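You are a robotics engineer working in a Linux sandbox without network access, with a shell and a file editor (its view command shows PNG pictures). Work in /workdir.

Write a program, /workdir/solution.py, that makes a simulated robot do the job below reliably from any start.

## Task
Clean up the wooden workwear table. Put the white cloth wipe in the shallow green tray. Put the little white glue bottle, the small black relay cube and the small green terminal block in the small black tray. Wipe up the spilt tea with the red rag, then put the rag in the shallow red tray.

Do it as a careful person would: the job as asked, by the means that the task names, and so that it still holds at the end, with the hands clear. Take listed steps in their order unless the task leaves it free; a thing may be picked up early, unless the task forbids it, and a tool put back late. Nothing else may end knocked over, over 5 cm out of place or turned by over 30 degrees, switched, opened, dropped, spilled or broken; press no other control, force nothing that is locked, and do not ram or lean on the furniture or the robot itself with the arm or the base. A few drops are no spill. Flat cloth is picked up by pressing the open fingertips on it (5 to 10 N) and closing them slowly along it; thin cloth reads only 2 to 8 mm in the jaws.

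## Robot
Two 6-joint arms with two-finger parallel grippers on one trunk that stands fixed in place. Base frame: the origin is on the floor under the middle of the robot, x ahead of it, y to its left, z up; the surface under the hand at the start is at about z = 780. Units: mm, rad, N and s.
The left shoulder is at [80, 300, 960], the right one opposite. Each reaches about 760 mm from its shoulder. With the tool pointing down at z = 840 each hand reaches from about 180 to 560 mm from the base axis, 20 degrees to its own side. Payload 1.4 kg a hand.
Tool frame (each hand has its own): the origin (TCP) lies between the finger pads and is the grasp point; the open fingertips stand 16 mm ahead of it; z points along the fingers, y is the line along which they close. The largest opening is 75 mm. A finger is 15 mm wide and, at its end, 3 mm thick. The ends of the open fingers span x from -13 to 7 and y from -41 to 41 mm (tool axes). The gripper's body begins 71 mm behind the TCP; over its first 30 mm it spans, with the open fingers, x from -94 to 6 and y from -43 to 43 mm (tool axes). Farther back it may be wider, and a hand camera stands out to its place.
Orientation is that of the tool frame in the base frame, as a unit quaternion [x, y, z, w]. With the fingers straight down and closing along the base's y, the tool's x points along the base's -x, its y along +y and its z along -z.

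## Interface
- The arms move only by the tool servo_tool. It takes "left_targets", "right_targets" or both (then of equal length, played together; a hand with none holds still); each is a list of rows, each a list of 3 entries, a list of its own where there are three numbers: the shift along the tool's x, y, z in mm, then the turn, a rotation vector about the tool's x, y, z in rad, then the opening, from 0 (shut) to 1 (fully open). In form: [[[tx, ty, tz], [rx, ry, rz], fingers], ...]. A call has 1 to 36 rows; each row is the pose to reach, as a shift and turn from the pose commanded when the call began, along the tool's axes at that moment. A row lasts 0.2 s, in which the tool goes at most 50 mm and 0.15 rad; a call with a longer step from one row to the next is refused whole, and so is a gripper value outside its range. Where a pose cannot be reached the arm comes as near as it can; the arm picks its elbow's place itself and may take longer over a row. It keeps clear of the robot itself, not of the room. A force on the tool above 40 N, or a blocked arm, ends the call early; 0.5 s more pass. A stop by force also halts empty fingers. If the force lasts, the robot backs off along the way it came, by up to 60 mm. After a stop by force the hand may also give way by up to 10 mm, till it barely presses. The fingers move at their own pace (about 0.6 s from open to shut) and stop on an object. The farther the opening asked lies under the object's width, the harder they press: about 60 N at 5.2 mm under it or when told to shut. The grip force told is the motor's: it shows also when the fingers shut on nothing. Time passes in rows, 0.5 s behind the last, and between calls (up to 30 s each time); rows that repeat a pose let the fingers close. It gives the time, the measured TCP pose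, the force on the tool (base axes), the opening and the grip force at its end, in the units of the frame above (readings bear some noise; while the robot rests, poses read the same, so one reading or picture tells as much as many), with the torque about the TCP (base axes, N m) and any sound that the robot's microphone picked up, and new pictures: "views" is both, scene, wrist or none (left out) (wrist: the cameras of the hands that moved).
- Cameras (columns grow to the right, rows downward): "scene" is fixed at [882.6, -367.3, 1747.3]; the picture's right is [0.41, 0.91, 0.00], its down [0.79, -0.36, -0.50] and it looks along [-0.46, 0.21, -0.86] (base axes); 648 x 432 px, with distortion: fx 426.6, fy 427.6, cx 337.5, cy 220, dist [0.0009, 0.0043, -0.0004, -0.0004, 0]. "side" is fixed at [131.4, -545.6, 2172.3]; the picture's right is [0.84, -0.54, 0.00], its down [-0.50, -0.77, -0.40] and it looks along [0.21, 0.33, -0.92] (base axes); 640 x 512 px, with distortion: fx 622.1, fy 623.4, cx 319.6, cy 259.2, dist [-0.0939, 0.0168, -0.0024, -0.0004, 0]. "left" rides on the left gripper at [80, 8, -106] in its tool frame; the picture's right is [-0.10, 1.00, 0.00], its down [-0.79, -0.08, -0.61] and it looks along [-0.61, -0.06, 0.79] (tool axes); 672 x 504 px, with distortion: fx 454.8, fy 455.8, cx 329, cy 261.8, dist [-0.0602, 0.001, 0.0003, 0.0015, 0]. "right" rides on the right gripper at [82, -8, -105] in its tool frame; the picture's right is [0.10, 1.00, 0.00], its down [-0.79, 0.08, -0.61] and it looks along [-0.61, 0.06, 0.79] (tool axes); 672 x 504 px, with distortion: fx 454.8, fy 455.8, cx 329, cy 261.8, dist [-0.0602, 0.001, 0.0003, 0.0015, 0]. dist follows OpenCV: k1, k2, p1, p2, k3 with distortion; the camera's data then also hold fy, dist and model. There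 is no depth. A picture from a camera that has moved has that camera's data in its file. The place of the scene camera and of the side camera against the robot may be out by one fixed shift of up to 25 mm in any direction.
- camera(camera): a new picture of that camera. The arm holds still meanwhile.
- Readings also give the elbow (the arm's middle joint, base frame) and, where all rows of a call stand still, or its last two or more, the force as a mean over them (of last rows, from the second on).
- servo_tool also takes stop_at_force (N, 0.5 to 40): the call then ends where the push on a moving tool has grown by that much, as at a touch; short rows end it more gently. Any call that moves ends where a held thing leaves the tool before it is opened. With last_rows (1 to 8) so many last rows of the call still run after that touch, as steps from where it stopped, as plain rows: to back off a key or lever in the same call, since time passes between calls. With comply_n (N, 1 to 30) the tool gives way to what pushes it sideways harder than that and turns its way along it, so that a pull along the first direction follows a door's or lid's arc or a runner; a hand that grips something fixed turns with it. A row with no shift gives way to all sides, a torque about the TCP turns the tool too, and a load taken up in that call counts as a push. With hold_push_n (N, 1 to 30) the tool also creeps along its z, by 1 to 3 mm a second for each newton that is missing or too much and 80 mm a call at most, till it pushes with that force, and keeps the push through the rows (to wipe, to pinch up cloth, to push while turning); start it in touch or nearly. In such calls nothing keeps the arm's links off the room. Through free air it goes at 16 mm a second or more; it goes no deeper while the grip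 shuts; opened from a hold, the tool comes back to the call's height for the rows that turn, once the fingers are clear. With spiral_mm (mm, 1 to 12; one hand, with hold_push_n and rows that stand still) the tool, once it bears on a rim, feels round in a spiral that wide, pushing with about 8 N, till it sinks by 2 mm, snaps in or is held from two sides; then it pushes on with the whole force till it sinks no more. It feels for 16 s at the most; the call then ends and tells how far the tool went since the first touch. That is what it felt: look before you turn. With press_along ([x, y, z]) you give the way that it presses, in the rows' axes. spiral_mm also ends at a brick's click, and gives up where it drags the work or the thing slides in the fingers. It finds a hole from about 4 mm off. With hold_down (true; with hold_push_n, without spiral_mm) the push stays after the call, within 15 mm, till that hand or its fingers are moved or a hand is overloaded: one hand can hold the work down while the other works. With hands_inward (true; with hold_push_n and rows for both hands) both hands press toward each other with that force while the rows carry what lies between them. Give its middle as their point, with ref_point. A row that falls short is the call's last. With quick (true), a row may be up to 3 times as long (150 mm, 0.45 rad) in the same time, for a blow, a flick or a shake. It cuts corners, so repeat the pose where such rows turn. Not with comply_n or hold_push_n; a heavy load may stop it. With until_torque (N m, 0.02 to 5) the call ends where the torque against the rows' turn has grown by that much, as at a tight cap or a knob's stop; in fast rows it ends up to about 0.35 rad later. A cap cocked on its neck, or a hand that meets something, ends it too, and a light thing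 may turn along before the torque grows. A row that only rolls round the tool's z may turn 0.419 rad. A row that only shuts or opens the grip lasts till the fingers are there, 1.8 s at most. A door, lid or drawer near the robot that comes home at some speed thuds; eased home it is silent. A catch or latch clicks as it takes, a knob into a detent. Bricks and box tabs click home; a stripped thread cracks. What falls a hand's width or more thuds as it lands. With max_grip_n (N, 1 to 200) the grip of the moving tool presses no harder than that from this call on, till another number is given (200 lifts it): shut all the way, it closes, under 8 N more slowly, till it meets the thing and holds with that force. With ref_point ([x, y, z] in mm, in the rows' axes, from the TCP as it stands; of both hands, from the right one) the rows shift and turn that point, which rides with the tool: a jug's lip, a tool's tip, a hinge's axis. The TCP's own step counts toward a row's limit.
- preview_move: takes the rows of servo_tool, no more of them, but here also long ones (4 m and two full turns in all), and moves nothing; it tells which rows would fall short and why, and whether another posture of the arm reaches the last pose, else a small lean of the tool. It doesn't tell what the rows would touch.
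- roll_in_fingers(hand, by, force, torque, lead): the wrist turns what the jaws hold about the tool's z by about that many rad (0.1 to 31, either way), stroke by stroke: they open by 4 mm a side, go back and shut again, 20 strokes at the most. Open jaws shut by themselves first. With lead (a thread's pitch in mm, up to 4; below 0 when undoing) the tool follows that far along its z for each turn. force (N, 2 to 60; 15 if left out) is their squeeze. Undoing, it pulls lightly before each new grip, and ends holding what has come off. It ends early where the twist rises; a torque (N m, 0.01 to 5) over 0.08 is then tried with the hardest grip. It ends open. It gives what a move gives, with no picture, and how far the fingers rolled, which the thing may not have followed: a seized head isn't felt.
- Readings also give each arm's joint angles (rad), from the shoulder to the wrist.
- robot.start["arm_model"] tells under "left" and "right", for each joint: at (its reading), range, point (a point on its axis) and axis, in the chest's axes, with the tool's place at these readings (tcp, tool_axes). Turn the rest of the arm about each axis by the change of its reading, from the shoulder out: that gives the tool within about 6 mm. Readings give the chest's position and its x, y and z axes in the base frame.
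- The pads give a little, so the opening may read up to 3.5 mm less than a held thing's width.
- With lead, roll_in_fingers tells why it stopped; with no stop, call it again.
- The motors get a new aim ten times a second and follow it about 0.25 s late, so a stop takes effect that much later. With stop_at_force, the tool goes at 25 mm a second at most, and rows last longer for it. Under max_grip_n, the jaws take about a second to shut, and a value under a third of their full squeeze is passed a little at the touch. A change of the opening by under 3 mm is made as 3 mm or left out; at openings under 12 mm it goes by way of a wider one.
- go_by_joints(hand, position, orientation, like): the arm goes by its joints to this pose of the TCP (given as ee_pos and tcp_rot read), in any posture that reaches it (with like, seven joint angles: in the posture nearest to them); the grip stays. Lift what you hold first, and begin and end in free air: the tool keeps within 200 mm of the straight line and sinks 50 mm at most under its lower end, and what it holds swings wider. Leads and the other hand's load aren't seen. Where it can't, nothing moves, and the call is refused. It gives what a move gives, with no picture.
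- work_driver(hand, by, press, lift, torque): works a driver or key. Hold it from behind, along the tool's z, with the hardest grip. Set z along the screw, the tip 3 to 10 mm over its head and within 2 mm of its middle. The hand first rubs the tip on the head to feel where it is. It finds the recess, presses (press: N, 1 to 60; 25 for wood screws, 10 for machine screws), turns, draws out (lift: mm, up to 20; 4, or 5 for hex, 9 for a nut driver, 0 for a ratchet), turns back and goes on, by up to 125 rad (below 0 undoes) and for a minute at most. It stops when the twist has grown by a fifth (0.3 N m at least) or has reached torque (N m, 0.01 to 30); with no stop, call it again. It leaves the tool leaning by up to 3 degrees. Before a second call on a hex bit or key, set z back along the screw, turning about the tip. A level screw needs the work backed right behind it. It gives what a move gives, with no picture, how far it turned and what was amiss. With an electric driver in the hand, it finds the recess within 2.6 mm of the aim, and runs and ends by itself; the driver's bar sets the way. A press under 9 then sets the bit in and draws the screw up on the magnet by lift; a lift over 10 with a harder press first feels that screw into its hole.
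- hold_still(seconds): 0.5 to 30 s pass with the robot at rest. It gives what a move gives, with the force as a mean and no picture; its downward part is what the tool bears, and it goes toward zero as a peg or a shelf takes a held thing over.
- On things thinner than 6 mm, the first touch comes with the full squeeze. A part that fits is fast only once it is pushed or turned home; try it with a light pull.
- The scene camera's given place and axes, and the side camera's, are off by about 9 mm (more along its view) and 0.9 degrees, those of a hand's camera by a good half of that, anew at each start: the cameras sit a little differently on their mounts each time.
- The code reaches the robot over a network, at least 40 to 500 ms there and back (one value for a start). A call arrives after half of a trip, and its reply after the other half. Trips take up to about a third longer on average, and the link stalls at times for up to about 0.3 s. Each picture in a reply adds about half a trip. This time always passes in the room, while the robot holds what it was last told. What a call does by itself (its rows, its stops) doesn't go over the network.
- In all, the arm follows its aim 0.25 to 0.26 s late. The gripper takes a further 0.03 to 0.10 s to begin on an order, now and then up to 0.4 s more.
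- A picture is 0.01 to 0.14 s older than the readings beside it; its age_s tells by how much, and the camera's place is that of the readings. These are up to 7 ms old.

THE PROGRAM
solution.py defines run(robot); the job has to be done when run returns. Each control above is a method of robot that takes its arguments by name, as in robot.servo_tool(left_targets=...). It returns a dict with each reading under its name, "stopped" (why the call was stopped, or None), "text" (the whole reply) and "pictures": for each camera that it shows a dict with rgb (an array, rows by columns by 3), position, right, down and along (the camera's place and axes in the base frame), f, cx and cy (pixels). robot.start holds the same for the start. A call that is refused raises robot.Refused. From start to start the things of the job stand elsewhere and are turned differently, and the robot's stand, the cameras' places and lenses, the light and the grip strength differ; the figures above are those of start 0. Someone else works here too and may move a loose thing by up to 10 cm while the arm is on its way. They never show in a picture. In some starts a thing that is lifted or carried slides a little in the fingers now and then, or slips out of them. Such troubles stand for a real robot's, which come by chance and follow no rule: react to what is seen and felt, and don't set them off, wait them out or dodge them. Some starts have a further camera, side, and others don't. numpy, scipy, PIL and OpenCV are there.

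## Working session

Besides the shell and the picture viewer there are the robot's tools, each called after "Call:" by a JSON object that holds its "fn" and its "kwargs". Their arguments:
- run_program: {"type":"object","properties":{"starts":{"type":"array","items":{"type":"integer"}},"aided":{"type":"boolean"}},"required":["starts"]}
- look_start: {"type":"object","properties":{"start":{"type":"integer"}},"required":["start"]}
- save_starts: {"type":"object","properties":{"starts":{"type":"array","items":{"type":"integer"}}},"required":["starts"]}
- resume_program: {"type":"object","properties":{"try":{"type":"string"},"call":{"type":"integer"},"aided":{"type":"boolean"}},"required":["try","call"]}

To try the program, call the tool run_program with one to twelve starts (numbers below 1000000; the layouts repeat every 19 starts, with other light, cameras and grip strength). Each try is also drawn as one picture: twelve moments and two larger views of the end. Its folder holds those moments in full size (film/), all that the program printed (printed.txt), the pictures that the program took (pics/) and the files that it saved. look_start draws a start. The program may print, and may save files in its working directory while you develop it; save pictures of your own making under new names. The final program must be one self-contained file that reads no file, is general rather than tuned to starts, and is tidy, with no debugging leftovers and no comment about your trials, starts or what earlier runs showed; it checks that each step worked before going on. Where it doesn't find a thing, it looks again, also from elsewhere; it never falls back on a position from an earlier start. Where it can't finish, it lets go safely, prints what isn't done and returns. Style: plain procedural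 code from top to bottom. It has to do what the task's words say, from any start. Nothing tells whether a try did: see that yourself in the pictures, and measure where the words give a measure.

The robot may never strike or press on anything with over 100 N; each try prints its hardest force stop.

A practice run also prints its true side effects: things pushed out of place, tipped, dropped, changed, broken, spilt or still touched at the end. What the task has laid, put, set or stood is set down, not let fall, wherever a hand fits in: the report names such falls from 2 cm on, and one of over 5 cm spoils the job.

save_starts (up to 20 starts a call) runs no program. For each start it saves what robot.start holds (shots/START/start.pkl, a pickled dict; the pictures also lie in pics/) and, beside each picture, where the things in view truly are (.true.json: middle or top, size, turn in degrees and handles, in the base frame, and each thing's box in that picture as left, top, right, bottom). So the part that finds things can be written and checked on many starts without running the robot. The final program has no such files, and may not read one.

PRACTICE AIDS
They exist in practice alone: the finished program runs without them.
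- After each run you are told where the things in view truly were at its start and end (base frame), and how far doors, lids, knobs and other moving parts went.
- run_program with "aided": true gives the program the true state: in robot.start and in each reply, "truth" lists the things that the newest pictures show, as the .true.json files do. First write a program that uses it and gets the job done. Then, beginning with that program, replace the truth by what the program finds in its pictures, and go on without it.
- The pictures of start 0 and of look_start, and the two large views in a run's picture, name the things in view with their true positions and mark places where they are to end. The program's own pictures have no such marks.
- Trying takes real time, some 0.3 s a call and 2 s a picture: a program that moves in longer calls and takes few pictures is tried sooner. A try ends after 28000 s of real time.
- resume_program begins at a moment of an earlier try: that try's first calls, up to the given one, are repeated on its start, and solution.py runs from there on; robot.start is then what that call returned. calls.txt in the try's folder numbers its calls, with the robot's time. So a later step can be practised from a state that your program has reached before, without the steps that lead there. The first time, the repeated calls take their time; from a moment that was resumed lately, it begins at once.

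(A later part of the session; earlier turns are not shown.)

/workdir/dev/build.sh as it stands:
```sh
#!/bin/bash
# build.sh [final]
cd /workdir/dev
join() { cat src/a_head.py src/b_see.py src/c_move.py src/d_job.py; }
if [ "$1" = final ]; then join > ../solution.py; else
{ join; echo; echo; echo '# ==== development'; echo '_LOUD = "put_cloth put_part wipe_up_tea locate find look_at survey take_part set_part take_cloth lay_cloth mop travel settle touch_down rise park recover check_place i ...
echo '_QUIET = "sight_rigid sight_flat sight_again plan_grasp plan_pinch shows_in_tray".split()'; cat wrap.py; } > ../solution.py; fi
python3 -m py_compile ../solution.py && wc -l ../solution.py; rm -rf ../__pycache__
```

```bash
cd /workdir; cat dev/src/d_job.py; cat dev/wrap.py; cat dev/tr.sh
```

```text
# ---------------------------------------------------------------- the small parts

def upright_bottle(thing):
    return thing.name == "glue bottle" and not any(thing.rest)


def hold_of(thing, point, heading, pitch):
    """How a part sits in the tool frame once the pads have shut on it and squared it up."""
    quarter = 90 * round((thing.yaw - heading) / 90)
    ahead = (thing.place - point) @ spin(heading)[:, 0]
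    body = make_thing(thing.name, (ahead, 0, thing.place[2] - point[2]), quarter, thing.rest)
    axes, corners = attitude(0, pitch), np.vstack(pieces_of(body))
    width = np.ptp(corners[:, 1])
    shell = box_points(*[np.linspace(lo, hi, 3) for lo, hi in zip(corners.min(axis=0), corners.max(axis=0))])
    if thing.name == "glue bottle":
        shell = corners[::3]
    return SimpleNamespace(name=thing.name, rest=thing.rest, quarter=quarter, pitch=pitch, width=width,
                           least_gap=width / 3, points=shell @ axes, foot=body.place @ axes, up=UP @ axes,
                           taken_at=(point, attitude(heading, pitch)))


def plan_setting(w, load):
    """The best pose for setting a held part down in the black tray: (merit, point, axes)."""
    tray = w.things["black tray"]
    upright = upright_bottle(load)
    roll, pitch, side = combinations(range(-75, 76, 15), range(0, 56, 5), (0,) if upright else (-15, 0, 15))
    axes = attitude(azimuth("right", tray.place) + roll, pitch, side)
    tilt = np.degrees(np.arccos(np.clip((axes @ load.up)[:, 2], -1, 1)))
    axes, tilt, pitch = (a[tilt < (3 if upright else 19)] for a in (axes, tilt, pitch))
    shell = np.vstack(hand_pieces("right", load.width)[:2] + [load.points])
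    offsets = np.c_[-(axes @ load.foot)[:, :2], TRAY_FLOOR - (axes[:, 2] @ shell.T).min(axis=1)]
    slots = box_points(np.linspace(-44, 44, 17), np.linspace(-24, 24, 9), (0,)) @ spin(tray.yaw).T
    points = (tray.place + slots[:, None] + offsets).reshape(-1, 3)
    axes = np.tile(axes, (len(slots), 1, 1))
    last = load.name == PARTS[-1]
    score = merit(w, "right", points, axes, load.width + LET_GO, 14 if last else 7, [load.name], load)
    score += np.minimum(spare_reach(w, "right", points + 55 * UP, axes) + 12, 0)
    score -= np.tile(0.12 * tilt + 0.04 * pitch, len(slots))
    if not last:  # leave the middle and the near side free for what is still to come
        ahead, aside, _ = (slots @ spin(azimuth("right", tray.place))).T
        score += np.repeat((0.25 if upright else 0.12) * ahead + 0.25 * abs(aside), len(offsets))
    best = score.argmax()
    return score[best], points[best], axes[best]


def plan_grasp(w, thing):
    """The pose for taking a part that serves best both here and at the tray."""
    upright = upright_bottle(thing)
    if upright:
        heading, pitch, side = combinations(azimuth("right", thing.place) + np.arange(-105, 106, 15),
                                            range(0, 56, 5), (0,))
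        cost, sides = 0.03 * abs(heading - azimuth("right", thing.place)), np.zeros(len(heading))
    else:
        quarter, skew, pitch, side = combinations(range(4), (-12, 0, 12), range(0, 41, 10), (-14, -7, 0, 7, 14))
        heading, sides = thing.yaw + 90 * quarter + skew, quarter % 2
        width = np.where(sides, *thing.size[:2])
        cost = 0.25 * abs(skew) + 0.35 * abs(side) + np.where(width > 52, 500, 0.3 * (width - width.min()))
        cost += 10 * sides * (thing.name == "relay")  # its blades stand out of one end
    axes = attitude(heading, pitch, side)
    if upright:
        points = thing.place + 48 * UP - axes @ (-5, 0, 0)
    else:
        points = thing.place - axes @ (-2, 0, 7)
        points[:, 2] = thing.place[2] + (7 if thing.name == "relay" else 1) - (axes[:, 2] @ np.vstack(hand_pieces("right", 60)[:2]).T).min(axis=1)
    score = np.minimum(*[merit(w, "right", points - back * axes[..., 2], axes, FULL_GAP, 18, [thing.name])
                         for back in (0, 45)]) - cost
    options = []
    for kind in set(zip(pitch, sides)):
        best = np.argmax(np.where((pitch == kind[0]) & (sides == kind[1]), score, -np.inf))
        if score[best] > score.max() - 20:
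            setting = plan_setting(w, hold_of(thing, points[best], heading[best], pitch[best]))
            options.append((0.7 * score[best] + setting[0], best))
    best = max(options)[1]
    if spare_reach(w, "right", points[best], axes[best]) < -8:
        raise RuntimeError("it lies out of reach")
    return SimpleNamespace(point=points[best], axes=axes[best], heading=heading[best], pitch=pitch[best])


def check_place(w, thing, grasp):
    """Look at a part from the hand again and shift the grasp with it; raises if it is no longer there."""
    found, share = sight_again(w, look(w, "right"), thing)
    if not found and share > 0.55:
        return thing
    if (not found or np.linalg.norm(found.thing.place - thing.place) > 22 or any(found.thing.rest) != any(thing.rest)
            or (not upright_bottle(thing) and abs(wrap(found.thing.yaw - thing.yaw, 180)) > 15)):
        raise RuntimeError("it is not where it was seen")
    note(w, found.thing)
    w.sag["right"] = np.clip(w.sag["right"] - found.nudge[2], -8, 12)
    grasp.point = grasp.point + found.thing.place - thing.place
    return found.thing


def take_part(w, thing):
    """Pick up a part with the right hand, looking again on the way down."""
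    grasp = plan_grasp(w, thing)
    back = -grasp.axes[:, 2]
    w.opening["right"] = 1.0
    travel(w, "right", grasp.point + 60 * back, grasp.axes)
    settle(w, "right", grasp.point + 60 * back, grasp.axes, 8)
    thing = check_place(w, thing, grasp)
    settle(w, "right", grasp.point + 22 * back, grasp.axes, 5, step=10)
    thing = check_place(w, thing, grasp)
    if settle(w, "right", grasp.point, grasp.axes, 3, step=6) > 9:
        raise RuntimeError("the fingers don't get down to it")
    load = hold_of(thing, tcp(w, "right"), grasp.heading, grasp.pitch)
    set_fingers(w, "right", load.width + 6, rows=4)
    set_fingers(w, "right", 0, max_grip_n=GRIP[thing.name])
    if abs(gap_of(w, "right") - load.width) > 7:
        set_fingers(w, "right", FULL_GAP, rows=3)
        raise RuntimeError("the fingers didn't shut on it as they should")
    w.load["right"] = load
    rise(w, "right", grasp.point[2] + 45, step=12)


def let_go(w, hand):
    """Take the weight of the hand off what it has set down, open the fingers a little and draw them up."""
    here, axes = hand_pose(w, hand)
    go(w, hand, here + 8 * UP, axes)
    set_fingers(w, hand, gap_of(w, hand) + LET_GO, rows=4)
    rise(w, hand, here[2] + 75, step=10)


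def set_part(w):
    """Carry the held part to the black tray and set it down inside."""
    load = w.load["right"]
    survey(w, ["black tray"])
    tray = locate(w, "right", "black tray")
    if not tray:
        raise RuntimeError("the black tray is nowhere to be seen")
    _, point, axes = plan_setting(w, load)
    travel(w, "right", point + 62 * UP, axes)
    settle(w, "right", point + 55 * UP, axes, 5)
    survey(w, ["black tray"])
    if w.things["black tray"] is not tray or sight_again(w, look(w, "right"), tray)[1] < 0.75:
        raise RuntimeError("the black tray has moved")
    above = touch_down(w, "right", point, axes)
    here, axes = hand_pose(w, "right")
    foot = np.r_[(here + axes @ load.foot)[:2], TABLE + TRAY_FLOOR]
    if above > 16:
        w.bumps.append((foot[:2], 0.0, np.array([6.0, 6.0]), foot[2] + above))
        raise RuntimeError("it meets something above the tray's floor")
    heading = np.degrees(np.arctan2(-axes[0, 1], axes[1, 1]))
    note(w, make_thing(load.name, foot, heading + load.quarter, load.rest))
    let_go(w, "right")


def shows_in_tray(w, view, name):
    """Tell whether a picture shows a part in the black tray, and enter how it lies there."""
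    found = sight(w, view, "black tray")
    if found:
        view = nudged(view, found.nudge)
        if view.camera in ARM_AXIS:
            note(w, found.thing)
    tray = found.thing if found else w.things["black tray"]
    colour, least = {"glue bottle": ("white", 300), "relay": ("print or brass", 15),
                     "terminal block": ("green", 60)}[name]
    pixel = np.linalg.norm(tray.place - view.place) / view.lens[0, 0]
    others = [piece for other in PARTS if other in w.done for piece in pieces_of(w.things[other])]
    blind = view.hidden | ~mouth_of(view, tray, 5)
    if name == "relay":
        blind |= grow(silhouette(view, others), 5 / pixel)
    mask = view.masks[colour] & ~blind
    if mask.sum() * pixel ** 2 < least:
        return False
    thing = w.things[name]
    middle = np.r_[to_level(view, [np.median(pixels_of(mask), axis=0)], TABLE + 25)[0, :2], TABLE + TRAY_FLOOR]
    if thing.place[2] == TABLE or (mask & grow(silhouette(view, pieces_of(thing)), 8 / pixel)).sum() < 0.6 * mask.sum():
        found = name != "relay" and match_region(view, name, mask, blind, middle, None)
        note(w, found.thing if found else make_thing(name, middle, tray.yaw))
    elif name != "relay" and view.camera in ARM_AXIS:
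        found, _ = sight_again(w, view, thing)
        if found:
            note(w, found.thing)
    return True


def in_black_tray(w, name):
    """Look into the black tray with the hand's camera and, if need be, with the fixed ones."""
    if "black tray" not in w.things or name not in w.things:
        return False
    if shows_in_tray(w, look_at(w, "right", w.things["black tray"].place + 15 * UP, 300), name):
        return True
    park(w, "right")
    return any(shows_in_tray(w, look(w, camera), name) for camera in w.correction)


def put_part(w, name, tried):
    """One try at bringing a part into the black tray; tells whether it is seen to lie there."""
    if not w.load["right"]:
        seen = survey(w, [n for n in TRAYS + PARTS if n not in w.done])
        if tried and name not in seen and in_black_tray(w, name):
            return True
        thing = locate(w, "right", name)
        if not thing:
            return in_black_tray(w, name)
        take_part(w, thing)
    set_part(w)
    if not in_black_tray(w, name):
        raise RuntimeError("it doesn't show in the black tray")
    return True


# ---------------------------------------------------------------- cloth and tea

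def plan_pinch(w, hand, cloth):
    """A pose for pinching a cloth near its middle; the fingers close along a folded one, to catch both layers."""
    folded = cloth.size[0] > 1.5 * cloth.size[1]
    skew, flip, pitch, along, across = combinations(range(-20, 21, 10) if folded else range(-90, 90, 15), (-90, 90),
                                                    range(-10, 41, 10), (-20, -10, 0, 10, 20), (-10, 0, 10))
    heading = cloth.yaw + flip + skew
    axes = attitude(heading, pitch)
    points = cloth.place + np.c_[along, across, np.full(len(along), 2.0)] @ spin(cloth.yaw).T - axes @ (0, 0, 15)
    score = merit(w, hand, points, axes, PINCH_GAP, 28, [cloth.name])
    score -= 0.3 * abs(pitch) + 0.25 * np.hypot(along, across) + 0.2 * abs(skew) * folded
    best = np.argmax(score - 0.02 * abs(wrap(heading - azimuth(hand, cloth.place))))
    return points[best], axes[best]


def press(w, hand, force):
    """The servo's options for keeping a push straight down."""
    return {"hold_push_n": force, "press_along": (-UP @ hand_pose(w, hand)[1]).tolist()}


def check_cloth(w, hand, cloth):
    """Raise if the hand's camera shows bare table well within the patch that a cloth is believed to cover."""
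    view = look(w, hand)
    core = ~grow(~cloth.patch, 18 / CELL) & from_above(view, ~view.hidden, TABLE)
    if (core & from_above(view, view.masks["wood"] & ~view.masks[COLOUR[cloth.name]], TABLE)).sum() > 0.12 * core.sum():
        raise RuntimeError("it is not where it was seen")


def take_cloth(w, hand, cloth):
    """Press the open fingertips on a cloth, close them slowly along it and lift it till it hangs."""
    point, axes = plan_pinch(w, hand, cloth)
    w.opening[hand] = PINCH_GAP / FULL_GAP
    travel(w, hand, point + 100 * UP, axes)
    settle(w, hand, point + 50 * UP, axes, 8, step=15)
    if "patch" in vars(cloth):
        check_cloth(w, hand, cloth)
    if touch_down(w, hand, point, axes) > 25:
        raise RuntimeError("the fingers don't get down to it")
    set_fingers(w, hand, PINCH_GAP, rows=3, **press(w, hand, 7))
    set_fingers(w, hand, 0, rows=12, max_grip_n=200, **press(w, hand, 7))
    w.load[hand] = SimpleNamespace(name=cloth.name, least_gap=0.5, points=np.zeros((0, 3)), pitch=0.0,
                                   taken_at=(point + 15 * UP, axes))
    rise(w, hand, TABLE + 70, step=10)
    rise(w, hand, HANGING, step=20)


def lay_cloth(w, hand, offset):
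    """Lower the hanging cloth into its tray, this far from the middle, and let go of it."""
    name = w.load[hand].name
    survey(w, [HOME[name]])
    tray = w.things[HOME[name]]
    heading = tray.yaw + (90 if name == "wipe" else 0)
    axes = attitude(azimuth(hand, tray.place) + wrap(heading - azimuth(hand, tray.place), 180))
    point = tray.place + offset
    travel(w, hand, (*point[:2], HANGING), axes)
    survey(w, [tray.name])
    if w.things[tray.name] is not tray:
        raise RuntimeError(f"the {tray.name} has moved")
    go(w, hand, point + 90 * UP, axes, step=14)
    settle(w, hand, point + 40 * UP, axes, 6, step=10)
    set_fingers(w, hand, 32, rows=3)
    rise(w, hand, TABLE + 150, step=15)
    w.things[name] = heap_in(tray, name)


def cloth_at_tray(w, hand, name):
    """Tell from the fixed cameras whether a cloth lies in its tray, and give the places where it sticks out."""
    park(w, hand)
    inside, outside = False, np.zeros(w.table.shape, bool)
    for camera in w.correction:
        view = look(w, camera)
        tray = w.last_seen.get((camera, HOME[name]), w.things[HOME[name]])
        room = grow(silhouette(view, pieces_of(tray) + pieces_of(heap_in(tray, name))), 3)
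        colour = view.masks[COLOUR[name]] & ~view.hidden
        inside |= map_area(from_above(view, colour & ~view.masks["tray red"] & room, TABLE + 20)) > 2500
        joined = [region for region in blobs(cleaned(colour), 50) if (region & room).any()]
        if joined:
            outside |= from_above(view, np.any(joined, axis=0) & ~room, TABLE + 5)
    outside = morph(outside & w.table, cv2.MORPH_OPEN, 2)
    return inside, MAP[outside] if map_area(outside) > 400 else MAP[:0, 0]


def put_cloth(w, hand, name, tried):
    """One try at bringing a cloth into its tray; tells whether it is seen to lie there."""
    if HOME[name] not in w.things and not find(w, hand, HOME[name]):
        return False
    offset = np.zeros(3)
    if not w.load[hand]:
        inside, outside = cloth_at_tray(w, hand, name) if tried else (False, ())
        tray = w.things[HOME[name]]
        if inside and len(outside) == 0:
            w.things[name] = heap_in(tray, name)
            return True
        if inside and len(outside) * CELL ** 2 < 8000:
            outward = unit(np.r_[outside.mean(axis=0), TABLE] - tray.place)
            cloth = altered(tray, name=name, place=tray.place + 20 * outward + 8 * UP, size=np.ones(3))
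            offset = -10 * outward
        else:
            cloth = find(w, hand, name)
        if not cloth:
            return False
        take_cloth(w, hand, cloth)
    lay_cloth(w, hand, offset)
    inside, outside = cloth_at_tray(w, hand, name)
    if not inside or len(outside):
        raise RuntimeError(f"it doesn't lie wholly in the {HOME[name]}")
    return True


def mop(w, wet):
    """Draw the rag to and fro over the wet points, in lanes that run round the left arm's axis."""
    middle = np.r_[wet.mean(axis=0), TABLE]
    frame = spin(azimuth("left", middle))
    local = (wet - middle[:2]) @ frame[:2, :2]
    low, high = local.min(axis=0) - (10, 40), local.max(axis=0) + (10, 45)
    farthest = middle + frame @ (high[0] + 10, 0, 17)
    axes = lean_to_reach(w, "left", farthest[None], attitude([azimuth("left", middle)]))[0]
    path = []
    for k, lane in enumerate(np.linspace(low[0], high[0], 2 * int((high[0] - low[0]) / 36) + 2)):
        stroke = middle + box_points((lane,), np.linspace(high[1], low[1], 30)[::(-1) ** k], (0,)) @ frame.T
        free = np.all([overhang(w.things[tray], stroke) > 25 for tray in TRAYS if tray in w.things], axis=0)
        stroke += 4 * UP - axes @ (0, 0, 15)
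        path.append(stroke[free & (clearance(w, "left", stroke, np.tile(axes, (len(stroke), 1, 1)), 5) > 12)])
    path = np.vstack(path)
    if len(path) < 2:
        raise RuntimeError("there is no room to mop")
    travel(w, "left", (*path[0, :2], HANGING - 25), axes)
    go(w, "left", path[0] + 40 * UP, axes, step=16)
    touch_down(w, "left", path[0], axes)
    steps = [np.linspace(a, b, int(np.linalg.norm(b - a) / 4) + 1, endpoint=False) for a, b in zip(path, path[1:])]
    for part in np.array_split(np.vstack(steps), 3):
        part[:, 2] = tcp(w, "left")[2]
        follow(w, "left", part, np.tile(axes, (len(part), 1, 1)), step=16, **press(w, "left", 3))
    rise(w, "left", TABLE + 70, step=15)
    rise(w, "left", HANGING - 25, step=20)


def tea_left(w):
    """Take the rag aside and look for what is left of the tea; gives the wet points."""
    tea = w.things["tea"]
    travel(w, "left", (*(tea.place + (-120, 230, 0))[:2], HANGING), attitude(0))
    views = [look(w, "scene"), look_at(w, "right", tea.place, 330)]
    park(w, "right")
    wet = np.zeros(w.table.shape, bool)
    for view in views:
        things = [piece for thing in w.things.values() if "pieces" in vars(thing) for piece in pieces_of(thing)]
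        stain = cleaned(view.masks["brown"]) & ~view.hidden & ~grow(silhouette(view, things), 6)
        wet |= from_above(view, stain, TABLE) & grow(tea.patch, 35 / CELL)
    return MAP[wet] if map_area(wet) > 40 else MAP[:0, 0]


def wipe_up_tea(w):
    """One try at mopping up the tea with the rag; tells whether the table is seen to be dry."""
    if not w.load["left"]:
        if "tea" not in w.things and not find(w, "left", "tea"):
            return False
        survey(w, TRAYS)
        rag = find(w, "left", "rag")
        if not rag:
            return False
        take_cloth(w, "left", rag)
    wet = MAP[w.things["tea"].patch]
    for _ in range(4):
        mop(w, wet)
        wet = tea_left(w)
        if len(wet) == 0:
            return True
    return False


# ---------------------------------------------------------------- the job

def recover(w, hand):
    """After a trouble, take the hand up clear of things; fingers that hold nothing open a little first."""
    if not w.load[hand] and gap_of(w, hand) < 35:
        set_fingers(w, hand, gap_of(w, hand) + LET_GO)
    rise(w, hand, min(tcp(w, hand)[2] + 75, 920), step=15)


def put_back(w, hand):
    """Set down what a hand still holds where it was taken from."""
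    point, axes = w.load[hand].taken_at
    travel(w, hand, point + 60 * UP, axes)
    touch_down(w, hand, point, axes)
    let_go(w, hand)


def carry_out(w, hand, name):
    """Do one step of the job, trying again after each trouble; tells whether it is done."""
    for tried in range(TRIES):
        try:
            if tried:
                recover(w, hand)
            if name == "tea":
                return wipe_up_tea(w)
            return put_part(w, name, tried) if name in PARTS else put_cloth(w, hand, name, tried)
        except RuntimeError as trouble:
            print(f"{name}: {trouble}")
    return False


def clear_hand(w, hand, go_home):
    """Leave a hand empty and clear of things."""
    for _ in range(3):
        try:
            recover(w, hand)
            if w.load[hand]:
                put_back(w, hand)
            if go_home:
                park(w, hand)
            return
        except RuntimeError as trouble:
            print(f"{hand} hand: {trouble}")


def new_world(robot):
    start = robot.start
    return SimpleNamespace(
        robot=robot, reply=start, things={}, last_seen={}, bumps=[], done=[], cast={},
        table=np.ones(MAP.shape[:2], bool), droop={hand: np.zeros(3) for hand in ARM_AXIS},
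        sag={hand: 2.0 for hand in ARM_AXIS}, mount={hand: [] for hand in ARM_AXIS},
        load={hand: None for hand in ARM_AXIS}, opening={hand: 1.0 for hand in ARM_AXIS},
        correction={camera: (np.zeros(3), np.eye(3)) for camera in ("scene", "side") if camera in start["pictures"]})


def get_ready(w):
    """Calibrate the cameras and find what is on the table, the bottle closely, as it is easily knocked over."""
    pictures = w.robot.start["pictures"]
    calibrated = calibrate(w, pictures)
    outline_table(w, make_view(w, "scene", pictures["scene"]))
    survey(w, list(COLOUR), pictures)
    for hand, tray in (("left", "red tray"), ("right", "green tray")):
        if hand not in calibrated and locate(w, hand, tray):
            calibrate(w, {camera: w.robot.camera(camera=camera)["pictures"][camera] for camera in (*w.correction, hand)})
        park(w, hand)
    w.last_seen.clear()
    survey(w, list(COLOUR))
    locate(w, "right", "glue bottle")


def run(robot):
    w = new_world(robot)
    try:
        get_ready(w)
    except RuntimeError as trouble:
        print(f"first look: {trouble}")
    for hand, names in (("right", ("wipe",) + PARTS), ("left", ("tea", "rag"))):
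        for name in names:
            if carry_out(w, hand, name):
                w.done.append(name)
            elif name != "tea":
                clear_hand(w, hand, go_home=False)
        clear_hand(w, hand, go_home=True)
    undone = [name for name in ("wipe", *PARTS, "tea", "rag") if name not in w.done]
    print("Not done: " + ", ".join(undone) if undone else "All done.")


# ==== development wrapper (not part of the final program)
import pickle as _pk, traceback as _tb, time as _time, functools as _ft
_LOG, _TR, _ST = [], [], {"depth": 0, "t": 0.0, "w": None}
np.set_printoptions(precision=1, suppress=True, linewidth=200)


def _slim(r):
    r = dict(r)
    r["pictures"] = {c: {k: v for k, v in p.items() if k != "rgb"} for c, p in (r.get("pictures") or {}).items()}
    return r


def _say(text):
    _TR.append(f"{len(_LOG):3d} {_ST['t']:6.1f} " + "  " * _ST["depth"] + text)


def _brief(v):
    if isinstance(v, SimpleNamespace):
        d = vars(v)
        if "thing" in d:
            return f"<seen {_brief(v.thing)} score {v.score:.2f}>"
        if "place" in d and "name" in d:
            return f"<{v.name} {v.place} yaw {v.yaw:.0f} {d.get('rest', v.size)}>"
        if "camera" in d:
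            return f"<view {v.camera}>"
        if "robot" in d:
            return ""
        return "<" + " ".join(f"{k}={_brief(x)}" for k, x in d.items() if k in ("name", "point", "heading", "pitch", "width", "foot")) + ">"
    if isinstance(v, np.ndarray):
        if v.shape == (3, 3):
            return "R" + str(Rotation.from_matrix(v * (-1, 1, -1)).as_euler("ZYX", degrees=True) * (1, -1, 1))
        return str(v) if v.size < 8 else f"arr{v.shape}"
    if isinstance(v, (tuple, list)) and len(v) < 10:
        return "(" + ", ".join(_brief(x) for x in v) + ")"
    if isinstance(v, (float, np.floating)):
        return f"{v:.1f}"
        return "{..}"
    return str(v)[:100]


def _traced(f, quiet=False):
    @_ft.wraps(f)
    def g(*a, **k):
        if not quiet:
            _say(f.__name__ + " " + " ".join(_brief(x) for x in a) + " " + " ".join(f"{n}={_brief(x)}" for n, x in k.items()))
        _ST["depth"] += 1
        try:
            out = f(*a, **k)
        except RuntimeError as e:
            _say(f"!! {e}")
            raise
        finally:
            _ST["depth"] -= 1
        if quiet:
            _say(f.__name__ + " " + " ".join(_brief(x) for x in a) + " -> " + _brief(out))
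        elif out is not None:
            _say("  -> " + _brief(out))
        return out
    return g


class _Proxy:
    def __init__(self, robot):
        self._r, self.start, self.Refused = robot, robot.start, robot.Refused

    def __getattr__(self, name):
        def call(**k):
            try:
                r = getattr(self._r, name)(**k)
            except self.Refused as e:
                _say(f"REFUSED {name} {e}")
                raise
            _LOG.append((name, k, _slim(r)))
            _ST["t"] = r.get("t", _ST["t"])
            for h in ("left", "right"):
                if h + "_targets" in k:
                    rows = k[h + "_targets"]
                    _say(f". {h[0]} n{len(rows)} d{np.array(rows[-1][0])} o{rows[-1][2] * 75:.0f} => {np.array(r[h + '_ee_pos'])} "
                         f"{_brief(Rotation.from_quat(r[h + '_tcp_rot']).as_matrix())} F{np.array(r[h + '_ft_force'])} g{r[h + '_finger_gap']}/{r[h + '_finger_force']} "
                         + " ".join(f"{n}={v}" for n, v in k.items() if "targets" not in n and n != "press_along") + (f" STOP {r['stopped']}" if r["stopped"] else "")
                         + "".join(" | " + l[:160] for l in r["text"].split("\n") if l and not l.startswith(("left", "right", "chest", "t:", "truth"))))
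            if name != "servo_tool":
                _say(f". {name} {k}")
            return r
        return call


for _n in _LOUD:
    if _n in globals():
        globals()[_n] = _traced(globals()[_n])
for _n in _QUIET:
    if _n in globals():
        globals()[_n] = _traced(globals()[_n], True)
_run = run
_let_go = let_go


def let_go(w, hand):
    if "truth" in w.robot.start:
        for t in w.reply.get("truth") or []:
            if t["name"] in ("glue bottle", "relay", "four-way terminal block", "black parts tray") and "centre" in t:
                _say(f"TRUTH before let_go {t['name']} {t['centre']} yaw {t['yaw']} tilt {t.get('tilt')} z {t.get('foot_top_z')}")
    _let_go(w, hand)


def run(robot):
    t0 = _time.process_time()
    try:
        _run(_Proxy(robot))
    except Exception:
        print(_tb.format_exc()[-1500:])
    finally:
        _pk.dump((_slim(robot.start), _LOG), open("log.pkl", "wb"))
        open("trace.txt", "w").write("\n".join(_TR) + "\n")
        print(f"calls {len(_LOG)} t {_ST['t']:.0f} cpu {_time.process_time() - t0:.0f}")
#!/bin/bash
# tr.sh rundir from to : trace lines for calls from..to without scene-sight noise
awk -v a=${2:-0} -v b=${3:-9999} '$1>=a && $1<=b' /workdir/runs/$1/trace.txt | sed -e 's/ | [a-z]* joints allow.*//' -e 's/STOP stopped in row \([0-9]*\) ([a-z]* hand): the force on the tool changed.*/TOUCH \1/' | grep -v -e '-> None' -e '-> True$' -e '-> <view' -e "\. camera" -e "-> {" | sed -e 's/  */ /g' | cut -c1-${4:-170}
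```

```bash
cd /workdir; dev/build.sh; python3 - <<'E'
import ast,builtins,sys
src=open('solution.py').read().split('# ==== development')[0]
t=ast.parse(src)
g=set(dir(builtins))
for n in t.body:
    if isinstance(n,(ast.FunctionDef,)): g.add(n.name)
    elif isinstance(n,ast.Assign):
        for x in ast.walk(n):
            if isinstance(x,ast.Name) and isinstance(x.ctx,ast.Store): g.add(x.id)
    elif isinstance(n,(ast.Import,ast.ImportFrom)):
        for a in n.names: g.add((a.asname or a.name).split('.')[0])
used=set()
for f in t.body:
    loc=set()
    for x in ast.walk(f):
        if isinstance(x,ast.Name) and isinstance(x.ctx,ast.Store): loc.add(x.id)
        if isinstance(x,ast.arg): loc.add(x.arg)
        if isinstance(x,ast.FunctionDef): loc.add(x.name)
        if isinstance(x,ast.ExceptHandler) and x.name: loc.add(x.name)
    loads=set()
    for x in ast.walk(f):
        if isinstance(x,ast.Name) and isinstance(x.ctx,ast.Load):
            used.add(x.id); loads.add(x.id)
            if x.id not in g and x.id not in loc: print('undefined',x.id,getattr(f,'name',''),x.lineno)
    if isinstance(f,ast.FunctionDef):
        for l in loc-loads-{f.name,'_'}: print('unused local',f.name,l)
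print('unused globals',g-used-set(dir(builtins)))
E
```

```text
1436 ../solution.py
unused globals {'run'}
```

Call:
{"fn": "run_program", "kwargs": {"starts": [0,1,2,3,5,6,7,8], "aided": true}}

```text
start 0: the program ran to its end; ended at 200 s after 174 calls; force stops 0; side effects: none; picture: runs/007_start0/film.png
truly, at the start (base frame, mm): white wipe middle [400.0, -332.0, 781.0], its own corners [[501.0, -381.0, 781.0], [499.0, -381.0, 783.0], [301.0, -376.0, 782.0], [301.0, -379.0, 781.0]], 52% lying open; green pass tray top [369.0, -142.0, 783.0], turned -21.0 degrees; glue bottle middle [303.0, -432.0, 827.0], turned -173.0 degrees; black parts tray middle [641.0, -332.0, 800.0], turned 90.0 degrees; relay middle [483.0, -557.0, 793.0], turned -160.0 degrees; four-way terminal block middle [643.0, -523.0, 789.0], turned 177.0 degrees; shop rag middle [448.0, 241.0, 781.0], its own corners [[587.0, 134.0, 782.0], [558.0, 371.0, 784.0], [318.0, 345.0, 782.0], [346.0, 107.0, 781.0]], 100% lying open; red reject tray middle [360.0, 31.0, 791.0], turned 1.0 degrees; green pass tray middle [369.0, -142.0, 791.0], turned -21.0 degrees
truly, at the end (base frame, mm): white wipe middle [400.0, -332.0, 781.0], its own corners [[501.0, -381.0, 781.0], [499.0, -381.0, 783.0], [301.0, -376.0, 782.0], [301.0, -379.0, 781.0]], 52% lying open; green pass tray top [369.0, -142.0, 783.0], turned -21.0 degrees; glue bottle middle [303.0, -432.0, 827.0], turned -173.0 degrees; black parts tray middle [641.0, -332.0, 800.0], turned 90.0 degrees; relay middle [483.0, -557.0, 793.0], turned -160.0 degrees; four-way terminal block middle [643.0, -523.0, 789.0], turned 177.0 degrees; shop rag middle [448.0, 241.0, 781.0], its own corners [[587.0,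 134.0, 782.0], [558.0, 371.0, 784.0], [318.0, 345.0, 782.0], [346.0, 107.0, 781.0]], 100% lying open; red reject tray middle [360.0, 31.0, 791.0], turned 1.0 degrees; green pass tray middle [369.0, -142.0, 791.0], turned -21.0 degrees
Not done: wipe, glue bottle, relay, terminal block, tea, rag
calls 174 t 200 cpu 13

start 1: the program ran to its end; ended at 290 s after 318 calls; force stops 0; side effects: none; picture: runs/007_start1/film.png
truly, at the start (base frame, mm): white wipe middle [400.0, -282.0, 781.0], its own corners [[501.0, -331.0, 781.0], [499.0, -331.0, 783.0], [301.0, -326.0, 782.0], [301.0, -329.0, 781.0]], 52% lying open; green pass tray top [396.0, -126.0, 783.0], turned 8.0 degrees; glue bottle middle [303.0, -464.0, 827.0], turned -2.0 degrees; black parts tray middle [627.0, -90.0, 800.0], turned 83.0 degrees; relay middle [491.0, -386.0, 793.0], turned -17.0 degrees; four-way terminal block middle [635.0, -344.0, 789.0], turned -68.0 degrees; shop rag middle [448.0, 291.0, 781.0], its own corners [[587.0, 184.0, 782.0], [558.0, 421.0, 784.0], [318.0, 395.0, 782.0], [346.0, 157.0, 781.0]], 100% lying open; red reject tray middle [390.0, 50.0, 791.0], turned -180.0 degrees; green pass tray middle [396.0, -126.0, 791.0], turned 8.0 degrees
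truly, at the end (base frame, mm): white wipe middle [400.0, -282.0, 781.0], its own corners [[501.0, -331.0, 781.0], [499.0, -331.0, 783.0], [301.0, -326.0, 782.0], [301.0, -329.0, 781.0]], 52% lying open; green pass tray top [396.0, -126.0, 783.0], turned 8.0 degrees; glue bottle middle [303.0, -464.0, 827.0], turned -2.0 degrees; black parts tray middle [627.0, -90.0, 800.0], turned 83.0 degrees; relay middle [491.0, -386.0, 793.0], turned -17.0 degrees; four-way terminal block middle [635.0, -344.0, 789.0], turned -68.0 degrees; shop rag middle [448.0, 291.0, 781.0], its own corners [[587.0, 184.0, 782.0], [558.0, 421.0, 784.0], [318.0, 395.0, 782.0], [346.0, 157.0, 781.0]], 100% lying open; red reject tray middle [390.0, 50.0, 791.0], turned -180.0 degrees
wipe: the fingers don't get down to it
wipe: the fingers don't get down to it
wipe: the fingers don't get down to it
wipe: the fingers don't get down to it
wipe: the fingers don't get down to it
Not done: wipe, glue bottle, relay, terminal block, tea, rag
calls 318 t 290 cpu 18

start 2: the program ran to its end; ended at 185 s after 163 calls; force stops 0; side effects: none; picture: runs/007_start2/film.png
truly, at the start (base frame, mm): white wipe middle [400.0, -282.0, 781.0], its own corners [[501.0, -331.0, 781.0], [499.0, -331.0, 783.0], [301.0, -326.0, 782.0], [301.0, -329.0, 781.0]], 52% lying open; green pass tray top [346.0, -128.0, 783.0], turned -5.0 degrees; glue bottle middle [400.0, -442.0, 827.0], turned 134.0 degrees; black parts tray middle [714.0, -211.0, 800.0], turned -55.0 degrees; relay middle [564.0, -473.0, 793.0], turned -85.0 degrees; four-way terminal block middle [621.0, -336.0, 789.0], turned 22.0 degrees; shop rag middle [448.0, 291.0, 781.0], its own corners [[587.0, 184.0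, 782.0], [558.0, 421.0, 784.0], [318.0, 395.0, 782.0], [346.0, 157.0, 781.0]], 100% lying open; red reject tray middle [390.0, 50.0, 791.0], turned -180.0 degrees; green pass tray middle [346.0, -128.0, 791.0], turned -5.0 degrees
truly, at the end (base frame, mm): white wipe middle [400.0, -282.0, 781.0], its own corners [[501.0, -331.0, 781.0], [499.0, -331.0, 783.0], [301.0, -326.0, 782.0], [301.0, -329.0, 781.0]], 52% lying open; green pass tray top [346.0, -128.0, 783.0], turned -5.0 degrees; glue bottle middle [400.0, -442.0, 827.0], turned 134.0 degrees; black parts tray middle [714.0, -211.0, 800.0], turned -55.0 degrees; relay middle [564.0, -473.0, 793.0], turned -85.0 degrees; four-way terminal block middle [621.0, -336.0, 789.0], turned 22.0 degrees; shop rag middle [448.0, 291.0, 781.0], its own corners [[587.0, 184.0, 782.0], [558.0, 421.0, 784.0], [318.0, 395.0, 782.0], [346.0, 157.0, 781.0]], 100% lying open; red reject tray middle [390.0, 50.0, 791.0], turned -180.0 degrees; green pass tray middle [346.0, -128.0, 791.0], turned -5.0 degrees
Not done: wipe, glue bottle, relay, terminal block, tea, rag
calls 163 t 185 cpu 13

start 3: the program ran to its end; ended at 277 s after 236 calls; force stops 0; side effects: none; picture: runs/007_start3/film.png
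truly, at the start (base frame, mm): white wipe middle [400.0, -282.0, 781.0], its own corners [[501.0, -331.0, 781.0], [499.0, -331.0, 783.0], [301.0, -326.0, 782.0], [301.0, -329.0, 781.0]], 52% lying open; green pass tray top [399.0, -113.0, 783.0], turned 1.0 degrees; glue bottle middle [386.0, -363.0, 827.0], turned -112.0 degrees; black parts tray middle [611.0, -179.0, 800.0], turned 33.0 degrees; relay middle [323.0, -394.0, 793.0], turned 84.0 degrees; four-way terminal block middle [598.0, -384.0, 789.0], turned 15.0 degrees; shop rag middle [448.0, 291.0, 781.0], its own corners [[587.0, 184.0, 782.0], [558.0, 421.0, 784.0], [318.0, 395.0, 782.0], [346.0, 157.0, 781.0]], 100% lying open; red reject tray middle [390.0, 50.0, 791.0], turned -180.0 degrees; green pass tray middle [399.0, -113.0, 791.0], turned 1.0 degrees
truly, at the end (base frame, mm): white wipe middle [400.0, -282.0, 781.0], its own corners [[501.0, -331.0, 781.0], [499.0, -331.0, 783.0], [301.0, -326.0, 782.0], [301.0, -329.0, 781.0]], 52% lying open; green pass tray top [399.0, -113.0, 783.0], turned 1.0 degrees; glue bottle middle [386.0, -363.0, 827.0], turned -112.0 degrees; black parts tray middle [611.0, -179.0, 800.0], turned 33.0 degrees; relay middle [323.0, -394.0, 793.0], turned 84.0 degrees; four-way terminal block middle [598.0, -384.0, 789.0], turned 15.0 degrees; shop rag middle [448.0, 291.0, 781.0], its own corners [[587.0, 184.0, 782.0], [558.0, 421.0, 784.0], [318.0, 395.0, 782.0], [346.0, 157.0, 781.0]], 100% lying open; red reject tray middle [390.0, 50.0, 791.0], turned -180.0 degrees; green pass tray middle [399.0, -113.0, 791.0], turned 1.0 degrees
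terminal block: it lies out of reach
terminal block: it lies out of reach
terminal block: it lies out of reach
terminal block: it lies out of reach
terminal block: it lies out of reach
Not done: wipe, glue bottle, relay, terminal block, tea, rag
calls 236 t 277 cpu 27

start 5: the program ran to its end; ended at 257 s after 160 calls; force stops 0; side effects: none; picture: runs/007_start5/film.png
truly, at the start (base frame, mm): white wipe middle [400.0, -282.0, 781.0], its own corners [[501.0, -331.0, 781.0], [499.0, -331.0, 783.0], [301.0, -326.0, 782.0], [301.0, -329.0, 781.0]], 52% lying open; green pass tray top [390.0, -120.0, 783.0], turned 180.0 degrees; glue bottle middle [503.0, -452.0, 827.0], turned -6.0 degrees; black parts tray middle [617.0, -215.0, 800.0], turned -22.0 degrees; relay middle [331.0, -349.0, 793.0], turned 167.0 degrees; four-way terminal block middle [628.0, -374.0, 789.0], turned -116.0 degrees; shop rag middle [448.0, 291.0, 781.0], its own corners [[587.0, 184.0, 782.0], [558.0, 421.0, 784.0], [318.0, 395.0, 782.0], [346.0, 157.0, 781.0]], 100% lying open; red reject tray middle [374.0, 51.0, 791.0], turned 18.0 degrees; green pass tray middle [390.0, -120.0, 791.0], turned 180.0 degrees
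truly, at the end (base frame, mm): white wipe middle [400.0, -282.0, 781.0], its own corners [[501.0, -331.0, 781.0], [499.0, -331.0, 783.0], [301.0, -326.0, 782.0], [301.0, -329.0, 781.0]], 52% lying open; green pass tray top [390.0, -120.0, 783.0], turned 180.0 degrees; glue bottle middle [503.0, -452.0, 827.0], turned -6.0 degrees; black parts tray middle [617.0, -215.0, 800.0], turned -22.0 degrees; relay middle [331.0, -349.0, 793.0], turned 167.0 degrees; four-way terminal block middle [628.0, -374.0, 789.0], turned -116.0 degrees; shop rag middle [448.0, 291.0, 781.0], its own corners [[587.0, 184.0, 782.0], [558.0, 421.0, 784.0], [318.0, 395.0, 782.0], [346.0, 157.0, 781.0]], 100% lying open; red reject tray middle [374.0, 51.0, 791.0], turned 18.0 degrees; green pass tray middle [390.0, -120.0, 791.0], turned 180.0 degrees
Not done: wipe, glue bottle, relay, terminal block, tea, rag
calls 160 t 257 cpu 14

start 6: the program ran to its end; ended at 163 s after 153 calls; force stops 0; side effects: none; picture: runs/007_start6/film.png
truly, at the start (base frame, mm): white wipe middle [400.0, -232.0, 781.0], its own corners [[501.0, -281.0, 781.0], [499.0, -281.0, 783.0], [301.0, -276.0, 782.0], [301.0, -279.0, 781.0]], 52% lying open; green pass tray top [366.0, -61.0, 783.0], turned 173.0 degrees; glue bottle middle [305.0, -416.0, 827.0], turned 111.0 degrees; black parts tray middle [708.0, -152.0, 800.0], turned -79.0 degrees; relay middle [462.0, -387.0, 793.0], turned -117.0 degrees; four-way terminal block middle [531.0, -328.0, 789.0], turned 81.0 degrees; shop rag middle [448.0, 342.0, 781.0], its own corners [[587.0, 235.0, 782.0], [557.0, 472.0, 784.0], [318.0, 445.0, 782.0], [346.0, 208.0, 781.0]], 100% lying open; red reject tray middle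 [392.0, 126.0, 791.0], turned -174.0 degrees; green pass tray middle [366.0, -61.0, 791.0], turned 173.0 degrees
truly, at the end (base frame, mm): white wipe middle [400.0, -232.0, 781.0], its own corners [[501.0, -281.0, 781.0], [499.0, -281.0, 783.0], [301.0, -276.0, 782.0], [301.0, -279.0, 781.0]], 52% lying open; green pass tray top [366.0, -61.0, 783.0], turned 173.0 degrees; glue bottle middle [305.0, -416.0, 827.0], turned 111.0 degrees; black parts tray middle [708.0, -152.0, 800.0], turned -79.0 degrees; relay middle [462.0, -387.0, 793.0], turned -117.0 degrees; four-way terminal block middle [531.0, -328.0, 789.0], turned 81.0 degrees; shop rag middle [448.0, 342.0, 781.0], its own corners [[587.0, 235.0, 782.0], [557.0, 472.0, 784.0], [318.0, 445.0, 782.0], [346.0, 208.0, 781.0]], 100% lying open; red reject tray middle [392.0, 126.0, 791.0], turned -174.0 degrees
Not done: wipe, glue bottle, relay, terminal block, tea, rag
calls 153 t 163 cpu 13

start 7: the program ran to its end; ended at 200 s after 165 calls; force stops 0; side effects: none; picture: runs/007_start7/film.png
truly, at the start (base frame, mm): white wipe middle [350.0, -282.0, 781.0], its own corners [[451.0, -331.0, 781.0], [449.0, -331.0, 783.0], [251.0, -326.0, 782.0], [251.0, -329.0, 781.0]], 52% lying open; green pass tray top [340.0, -120.0, 783.0], turned 180.0 degrees; glue bottle middle [257.0, -353.0, 827.0], turned -123.0 degrees; black parts tray middle [588.0, -80.0, 800.0], turned -129.0 degrees; relay middle [382.0, -445.0, 793.0], turned -38.0 degrees; four-way terminal block middle [484.0, -500.0, 789.0], turned -128.0 degrees; shop rag middle [398.0, 291.0, 781.0], its own corners [[537.0, 184.0, 782.0], [508.0, 421.0, 784.0], [268.0, 395.0, 782.0], [296.0, 157.0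, 781.0]], 100% lying open; red reject tray middle [328.0, 43.0, 791.0], turned 6.0 degrees; green pass tray middle [340.0, -120.0, 791.0], turned 180.0 degrees
truly, at the end (base frame, mm): white wipe middle [350.0, -282.0, 781.0], its own corners [[451.0, -331.0, 781.0], [449.0, -331.0, 783.0], [251.0, -326.0, 782.0], [251.0, -329.0, 781.0]], 52% lying open; green pass tray top [340.0, -120.0, 783.0], turned 180.0 degrees; glue bottle middle [257.0, -353.0, 827.0], turned -123.0 degrees; black parts tray middle [588.0, -80.0, 800.0], turned -129.0 degrees; relay middle [382.0, -445.0, 793.0], turned -38.0 degrees; four-way terminal block middle [484.0, -500.0, 789.0], turned -128.0 degrees; shop rag middle [398.0, 291.0, 781.0], its own corners [[537.0, 184.0, 782.0], [508.0, 421.0, 784.0], [268.0, 395.0, 782.0], [296.0, 157.0, 781.0]], 100% lying open; red reject tray middle [328.0, 43.0, 791.0], turned 6.0 degrees; green pass tray middle [340.0, -120.0, 791.0], turned 180.0 degrees
Not done: wipe, glue bottle, relay, terminal block, tea, rag
calls 165 t 200 cpu 20

start 8: the program ran to its end; ended at 163 s after 157 calls; force stops 0; side effects: none; picture: runs/007_start8/film.png
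truly, at the start (base frame, mm): white wipe middle [400.0, -282.0, 781.0], its own corners [[501.0, -331.0, 781.0], [499.0, -331.0, 783.0], [301.0, -326.0, 782.0], [301.0, -329.0, 781.0]], 52% lying open; green pass tray top [390.0, -120.0, 783.0], turned -180.0 degrees; glue bottle middle [321.0, -456.0, 827.0], turned 145.0 degrees; black parts tray middle [616.0, -317.0, 800.0], turned 139.0 degrees; relay middle [465.0, -550.0, 793.0], turned -61.0 degrees; four-way terminal block middle [596.0, -483.0, 789.0], turned -107.0 degrees; shop rag middle [448.0, 292.0, 781.0], its own corners [[587.0, 185.0, 782.0], [557.0, 422.0, 784.0], [318.0, 395.0, 782.0], [346.0, 158.0, 781.0]], 100% lying open; red reject tray middle [358.0, 37.0, 791.0], turned -175.0 degrees; green pass tray middle [390.0, -120.0, 791.0], turned -180.0 degrees
truly, at the end (base frame, mm): white wipe middle [400.0, -282.0, 781.0], its own corners [[501.0, -331.0, 781.0], [499.0, -331.0, 783.0], [301.0, -326.0, 782.0], [301.0, -329.0, 781.0]], 52% lying open; green pass tray top [390.0, -120.0, 783.0], turned -180.0 degrees; glue bottle middle [321.0, -456.0, 827.0], turned 145.0 degrees; black parts tray middle [616.0, -317.0, 800.0], turned 139.0 degrees; relay middle [465.0, -550.0, 793.0], turned -61.0 degrees; four-way terminal block middle [596.0, -483.0, 789.0], turned -107.0 degrees; shop rag middle [448.0, 292.0, 781.0], its own corners [[587.0, 185.0, 782.0], [557.0, 422.0, 784.0], [318.0, 395.0, 782.0], [346.0, 158.0, 781.0]], 100% lying open; red reject tray middle [358.0, 37.0, 791.0], turned -175.0 degrees; green pass tray middle [390.0, -120.0, 791.0], turned -180.0 degrees
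Not done: wipe, glue bottle, relay, terminal block, tea, rag
calls 157 t 163 cpu 14
```

```bash
cd /workdir; ls runs | tail -12; head -70 runs/007_start0/trace.txt | cut -c1-200
```

```text
006_start0
006_start1
006_start2
006_start3
007_start0
007_start1
007_start2
007_start3
007_start5
007_start6
007_start7
007_start8
  0    0.0 calibrate  {..} 
  0    0.0   sight_rigid  <view scene> black tray -> <seen <black tray [ 624.7 -320.9  780. ] yaw 91 (0, 0)> score 0.94>
  0    0.0   sight_rigid  <view right> black tray -> <seen <black tray [ 660.  -339.1  780. ] yaw 90 (0, 0)> score 0.44>
  0    0.0   sight_rigid  <view left> black tray -> None
  0    0.0   sight_rigid  <view side> black tray -> <seen <black tray [ 635.7 -312.4  780. ] yaw 90 (0, 0)> score 0.84>
  0    0.0   sight_rigid  <view scene> green tray -> <seen <green tray [ 339.7 -134.6  780. ] yaw 161 (0, 0)> score 0.52>
  0    0.0   sight_rigid  <view right> green tray -> <seen <green tray [ 379.9 -144.7  780. ] yaw 159 (0, 0)> score 0.33>
  0    0.0   sight_rigid  <view left> green tray -> None
  0    0.0   sight_rigid  <view side> green tray -> None
  0    0.0   sight_rigid  <view scene> red tray -> <seen <red tray [323.8  42.7 780. ] yaw 3 (0, 0)> score 0.51>
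  0    0.0   sight_rigid  <view right> red tray -> None
  0    0.0   sight_rigid  <view left> red tray -> None
  0    0.0   sight_rigid  <view side> red tray -> <seen <red tray [354.6  54.9 780. ] yaw 1 (0, 0)> score 0.73>
  0    0.0   -> {'scene', 'right', 'side'}
  0    0.0 survey  (black tray, green tray, red tray, glue bottle, relay, terminal block, wipe, rag, tea) {..} 
  0    0.0   sight_rigid  <view scene> black tray -> None
  0    0.0   sight_rigid  <view scene> green tray -> None
  0    0.0   sight_rigid  <view scene> red tray -> None
  0    0.0   sight_flat  <view scene> wipe -> None
  0    0.0   sight_rigid  <view scene> glue bottle -> None
  0    0.0   sight_rigid  <view scene> relay -> None
  0    0.0   sight_rigid  <view scene> terminal block -> None
  0    0.0   sight_flat  <view scene> rag -> None
  0    0.0   sight_flat  <view scene> tea -> None
  0    0.0   sight_rigid  <view side> black tray -> None
  0    0.0   sight_rigid  <view side> green tray -> None
  0    0.0   sight_rigid  <view side> red tray -> None
  0    0.0   sight_flat  <view side> wipe -> None
  0    0.0   sight_rigid  <view side> glue bottle -> None
  0    0.0   sight_rigid  <view side> relay -> None
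  0    0.0   sight_rigid  <view side> terminal block -> None
  0    0.0   sight_flat  <view side> rag -> None
  0    0.0   sight_flat  <view side> tea -> None
  0    0.0   -> set()
  0    0.0 locate  left red tray 
  0    0.0   look_at  left [361.3  32.6 780. ] 340 
  0    0.0     travel  left [296.8  89.8 973.8] R[-41.6   5.    0. ] 
  1    3.5       . l n8 d[   7.6 -210.8   35.2] o75 => [293.8  91.7 976.4] R[-41.4   4.6   0. ] F[-3.1  3.1 -1.4] g74.9/0.0 
  2    3.5     . camera {'camera': 'left'}
  2    3.5     -> <view left>
  2    3.5   sight_rigid  <view left> red tray -> None
  2    3.5   park  left 
  2    3.5     travel  left [ 256.6  437.7 1005. ] R[35. -0.  0.] 
  3    7.6       . l n15 d[253.2 235.1 -51.1] o75 => [ 262.8  437.3 1004.9] R[34.3  0.1 -0. ] F[-1.2 -0.5  0. ] g74.9/0.1 
  4    7.6   . camera {'camera': 'scene'}
  4    7.6   sight_rigid  <view scene> red tray -> None
  5    7.6   . camera {'camera': 'side'}
  5    7.6   sight_rigid  <view side> red tray -> None
  5    7.6   look_at  left [340. 480. 780.] 340 
  5    7.6     travel  left [267.4 433.4 973.8] R[32.7  5.  -0. ] 
  6    9.2       . l n1 d[-1.5 -5.9 29.1] o75 => [265.9 433.2 976.6] R[33.1  4.5 -0. ] F[4.  3.6 2.8] g74.9/0.0 
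  7    9.2     . camera {'camera': 'left'}
  7    9.2     -> <view left>
  7    9.2   sight_rigid  <view left> red tray -> None
  7    9.2   look_at  left [500. 480. 780.] 340 
  7    9.2     travel  left [404.8 441.1 965.6] R[22.2 10.   0. ] 
  8   11.1       . l n5 d[-119.5  -69.3   18.6] o75 => [403.3 440.7 969.4] R[22.8 10.9 -0.1] F[-8.  -2.1 -3.4] g74.9/0.0 
  9   11.1     . camera {'camera': 'left'}
  9   11.1     -> <view left>
  9   11.1   sight_rigid  <view left> red tray -> None
  9   11.1   look_at  left [660. 450. 780.] 340 
  9   11.1     travel  left [530.5 417.6 944.9] R[14. 20. -0.] 
 10   13.0       . l n5 d[-102.1  -70.6   42.6] o75 => [530.6 418.8 950.6] R[13.9 20.   0. ] F[-11.3  -2.1  -2.9] g74.9/0.0 
 11   13.0     . camera {'camera': 'left'}
 11   13.0     -> <view left>
 11   13.0   sight_rigid  <view left> red tray -> None
 11   13.0   look_at  left [660. 200. 780.] 340 
 11   13.0     travel  left [528.3 221.9 944.9] R[-9.5 20.   0. ] 
 12   15.6       . l n8 d[  47.7 -190.6  -13.4] o75 => [527.6 218.5 936.6] R[-9.5 19.1 -0.4] F[ 4.8 -0.8  1.3] g74.9/0.1 
 13   15.6     . camera {'camera': 'left'}
```

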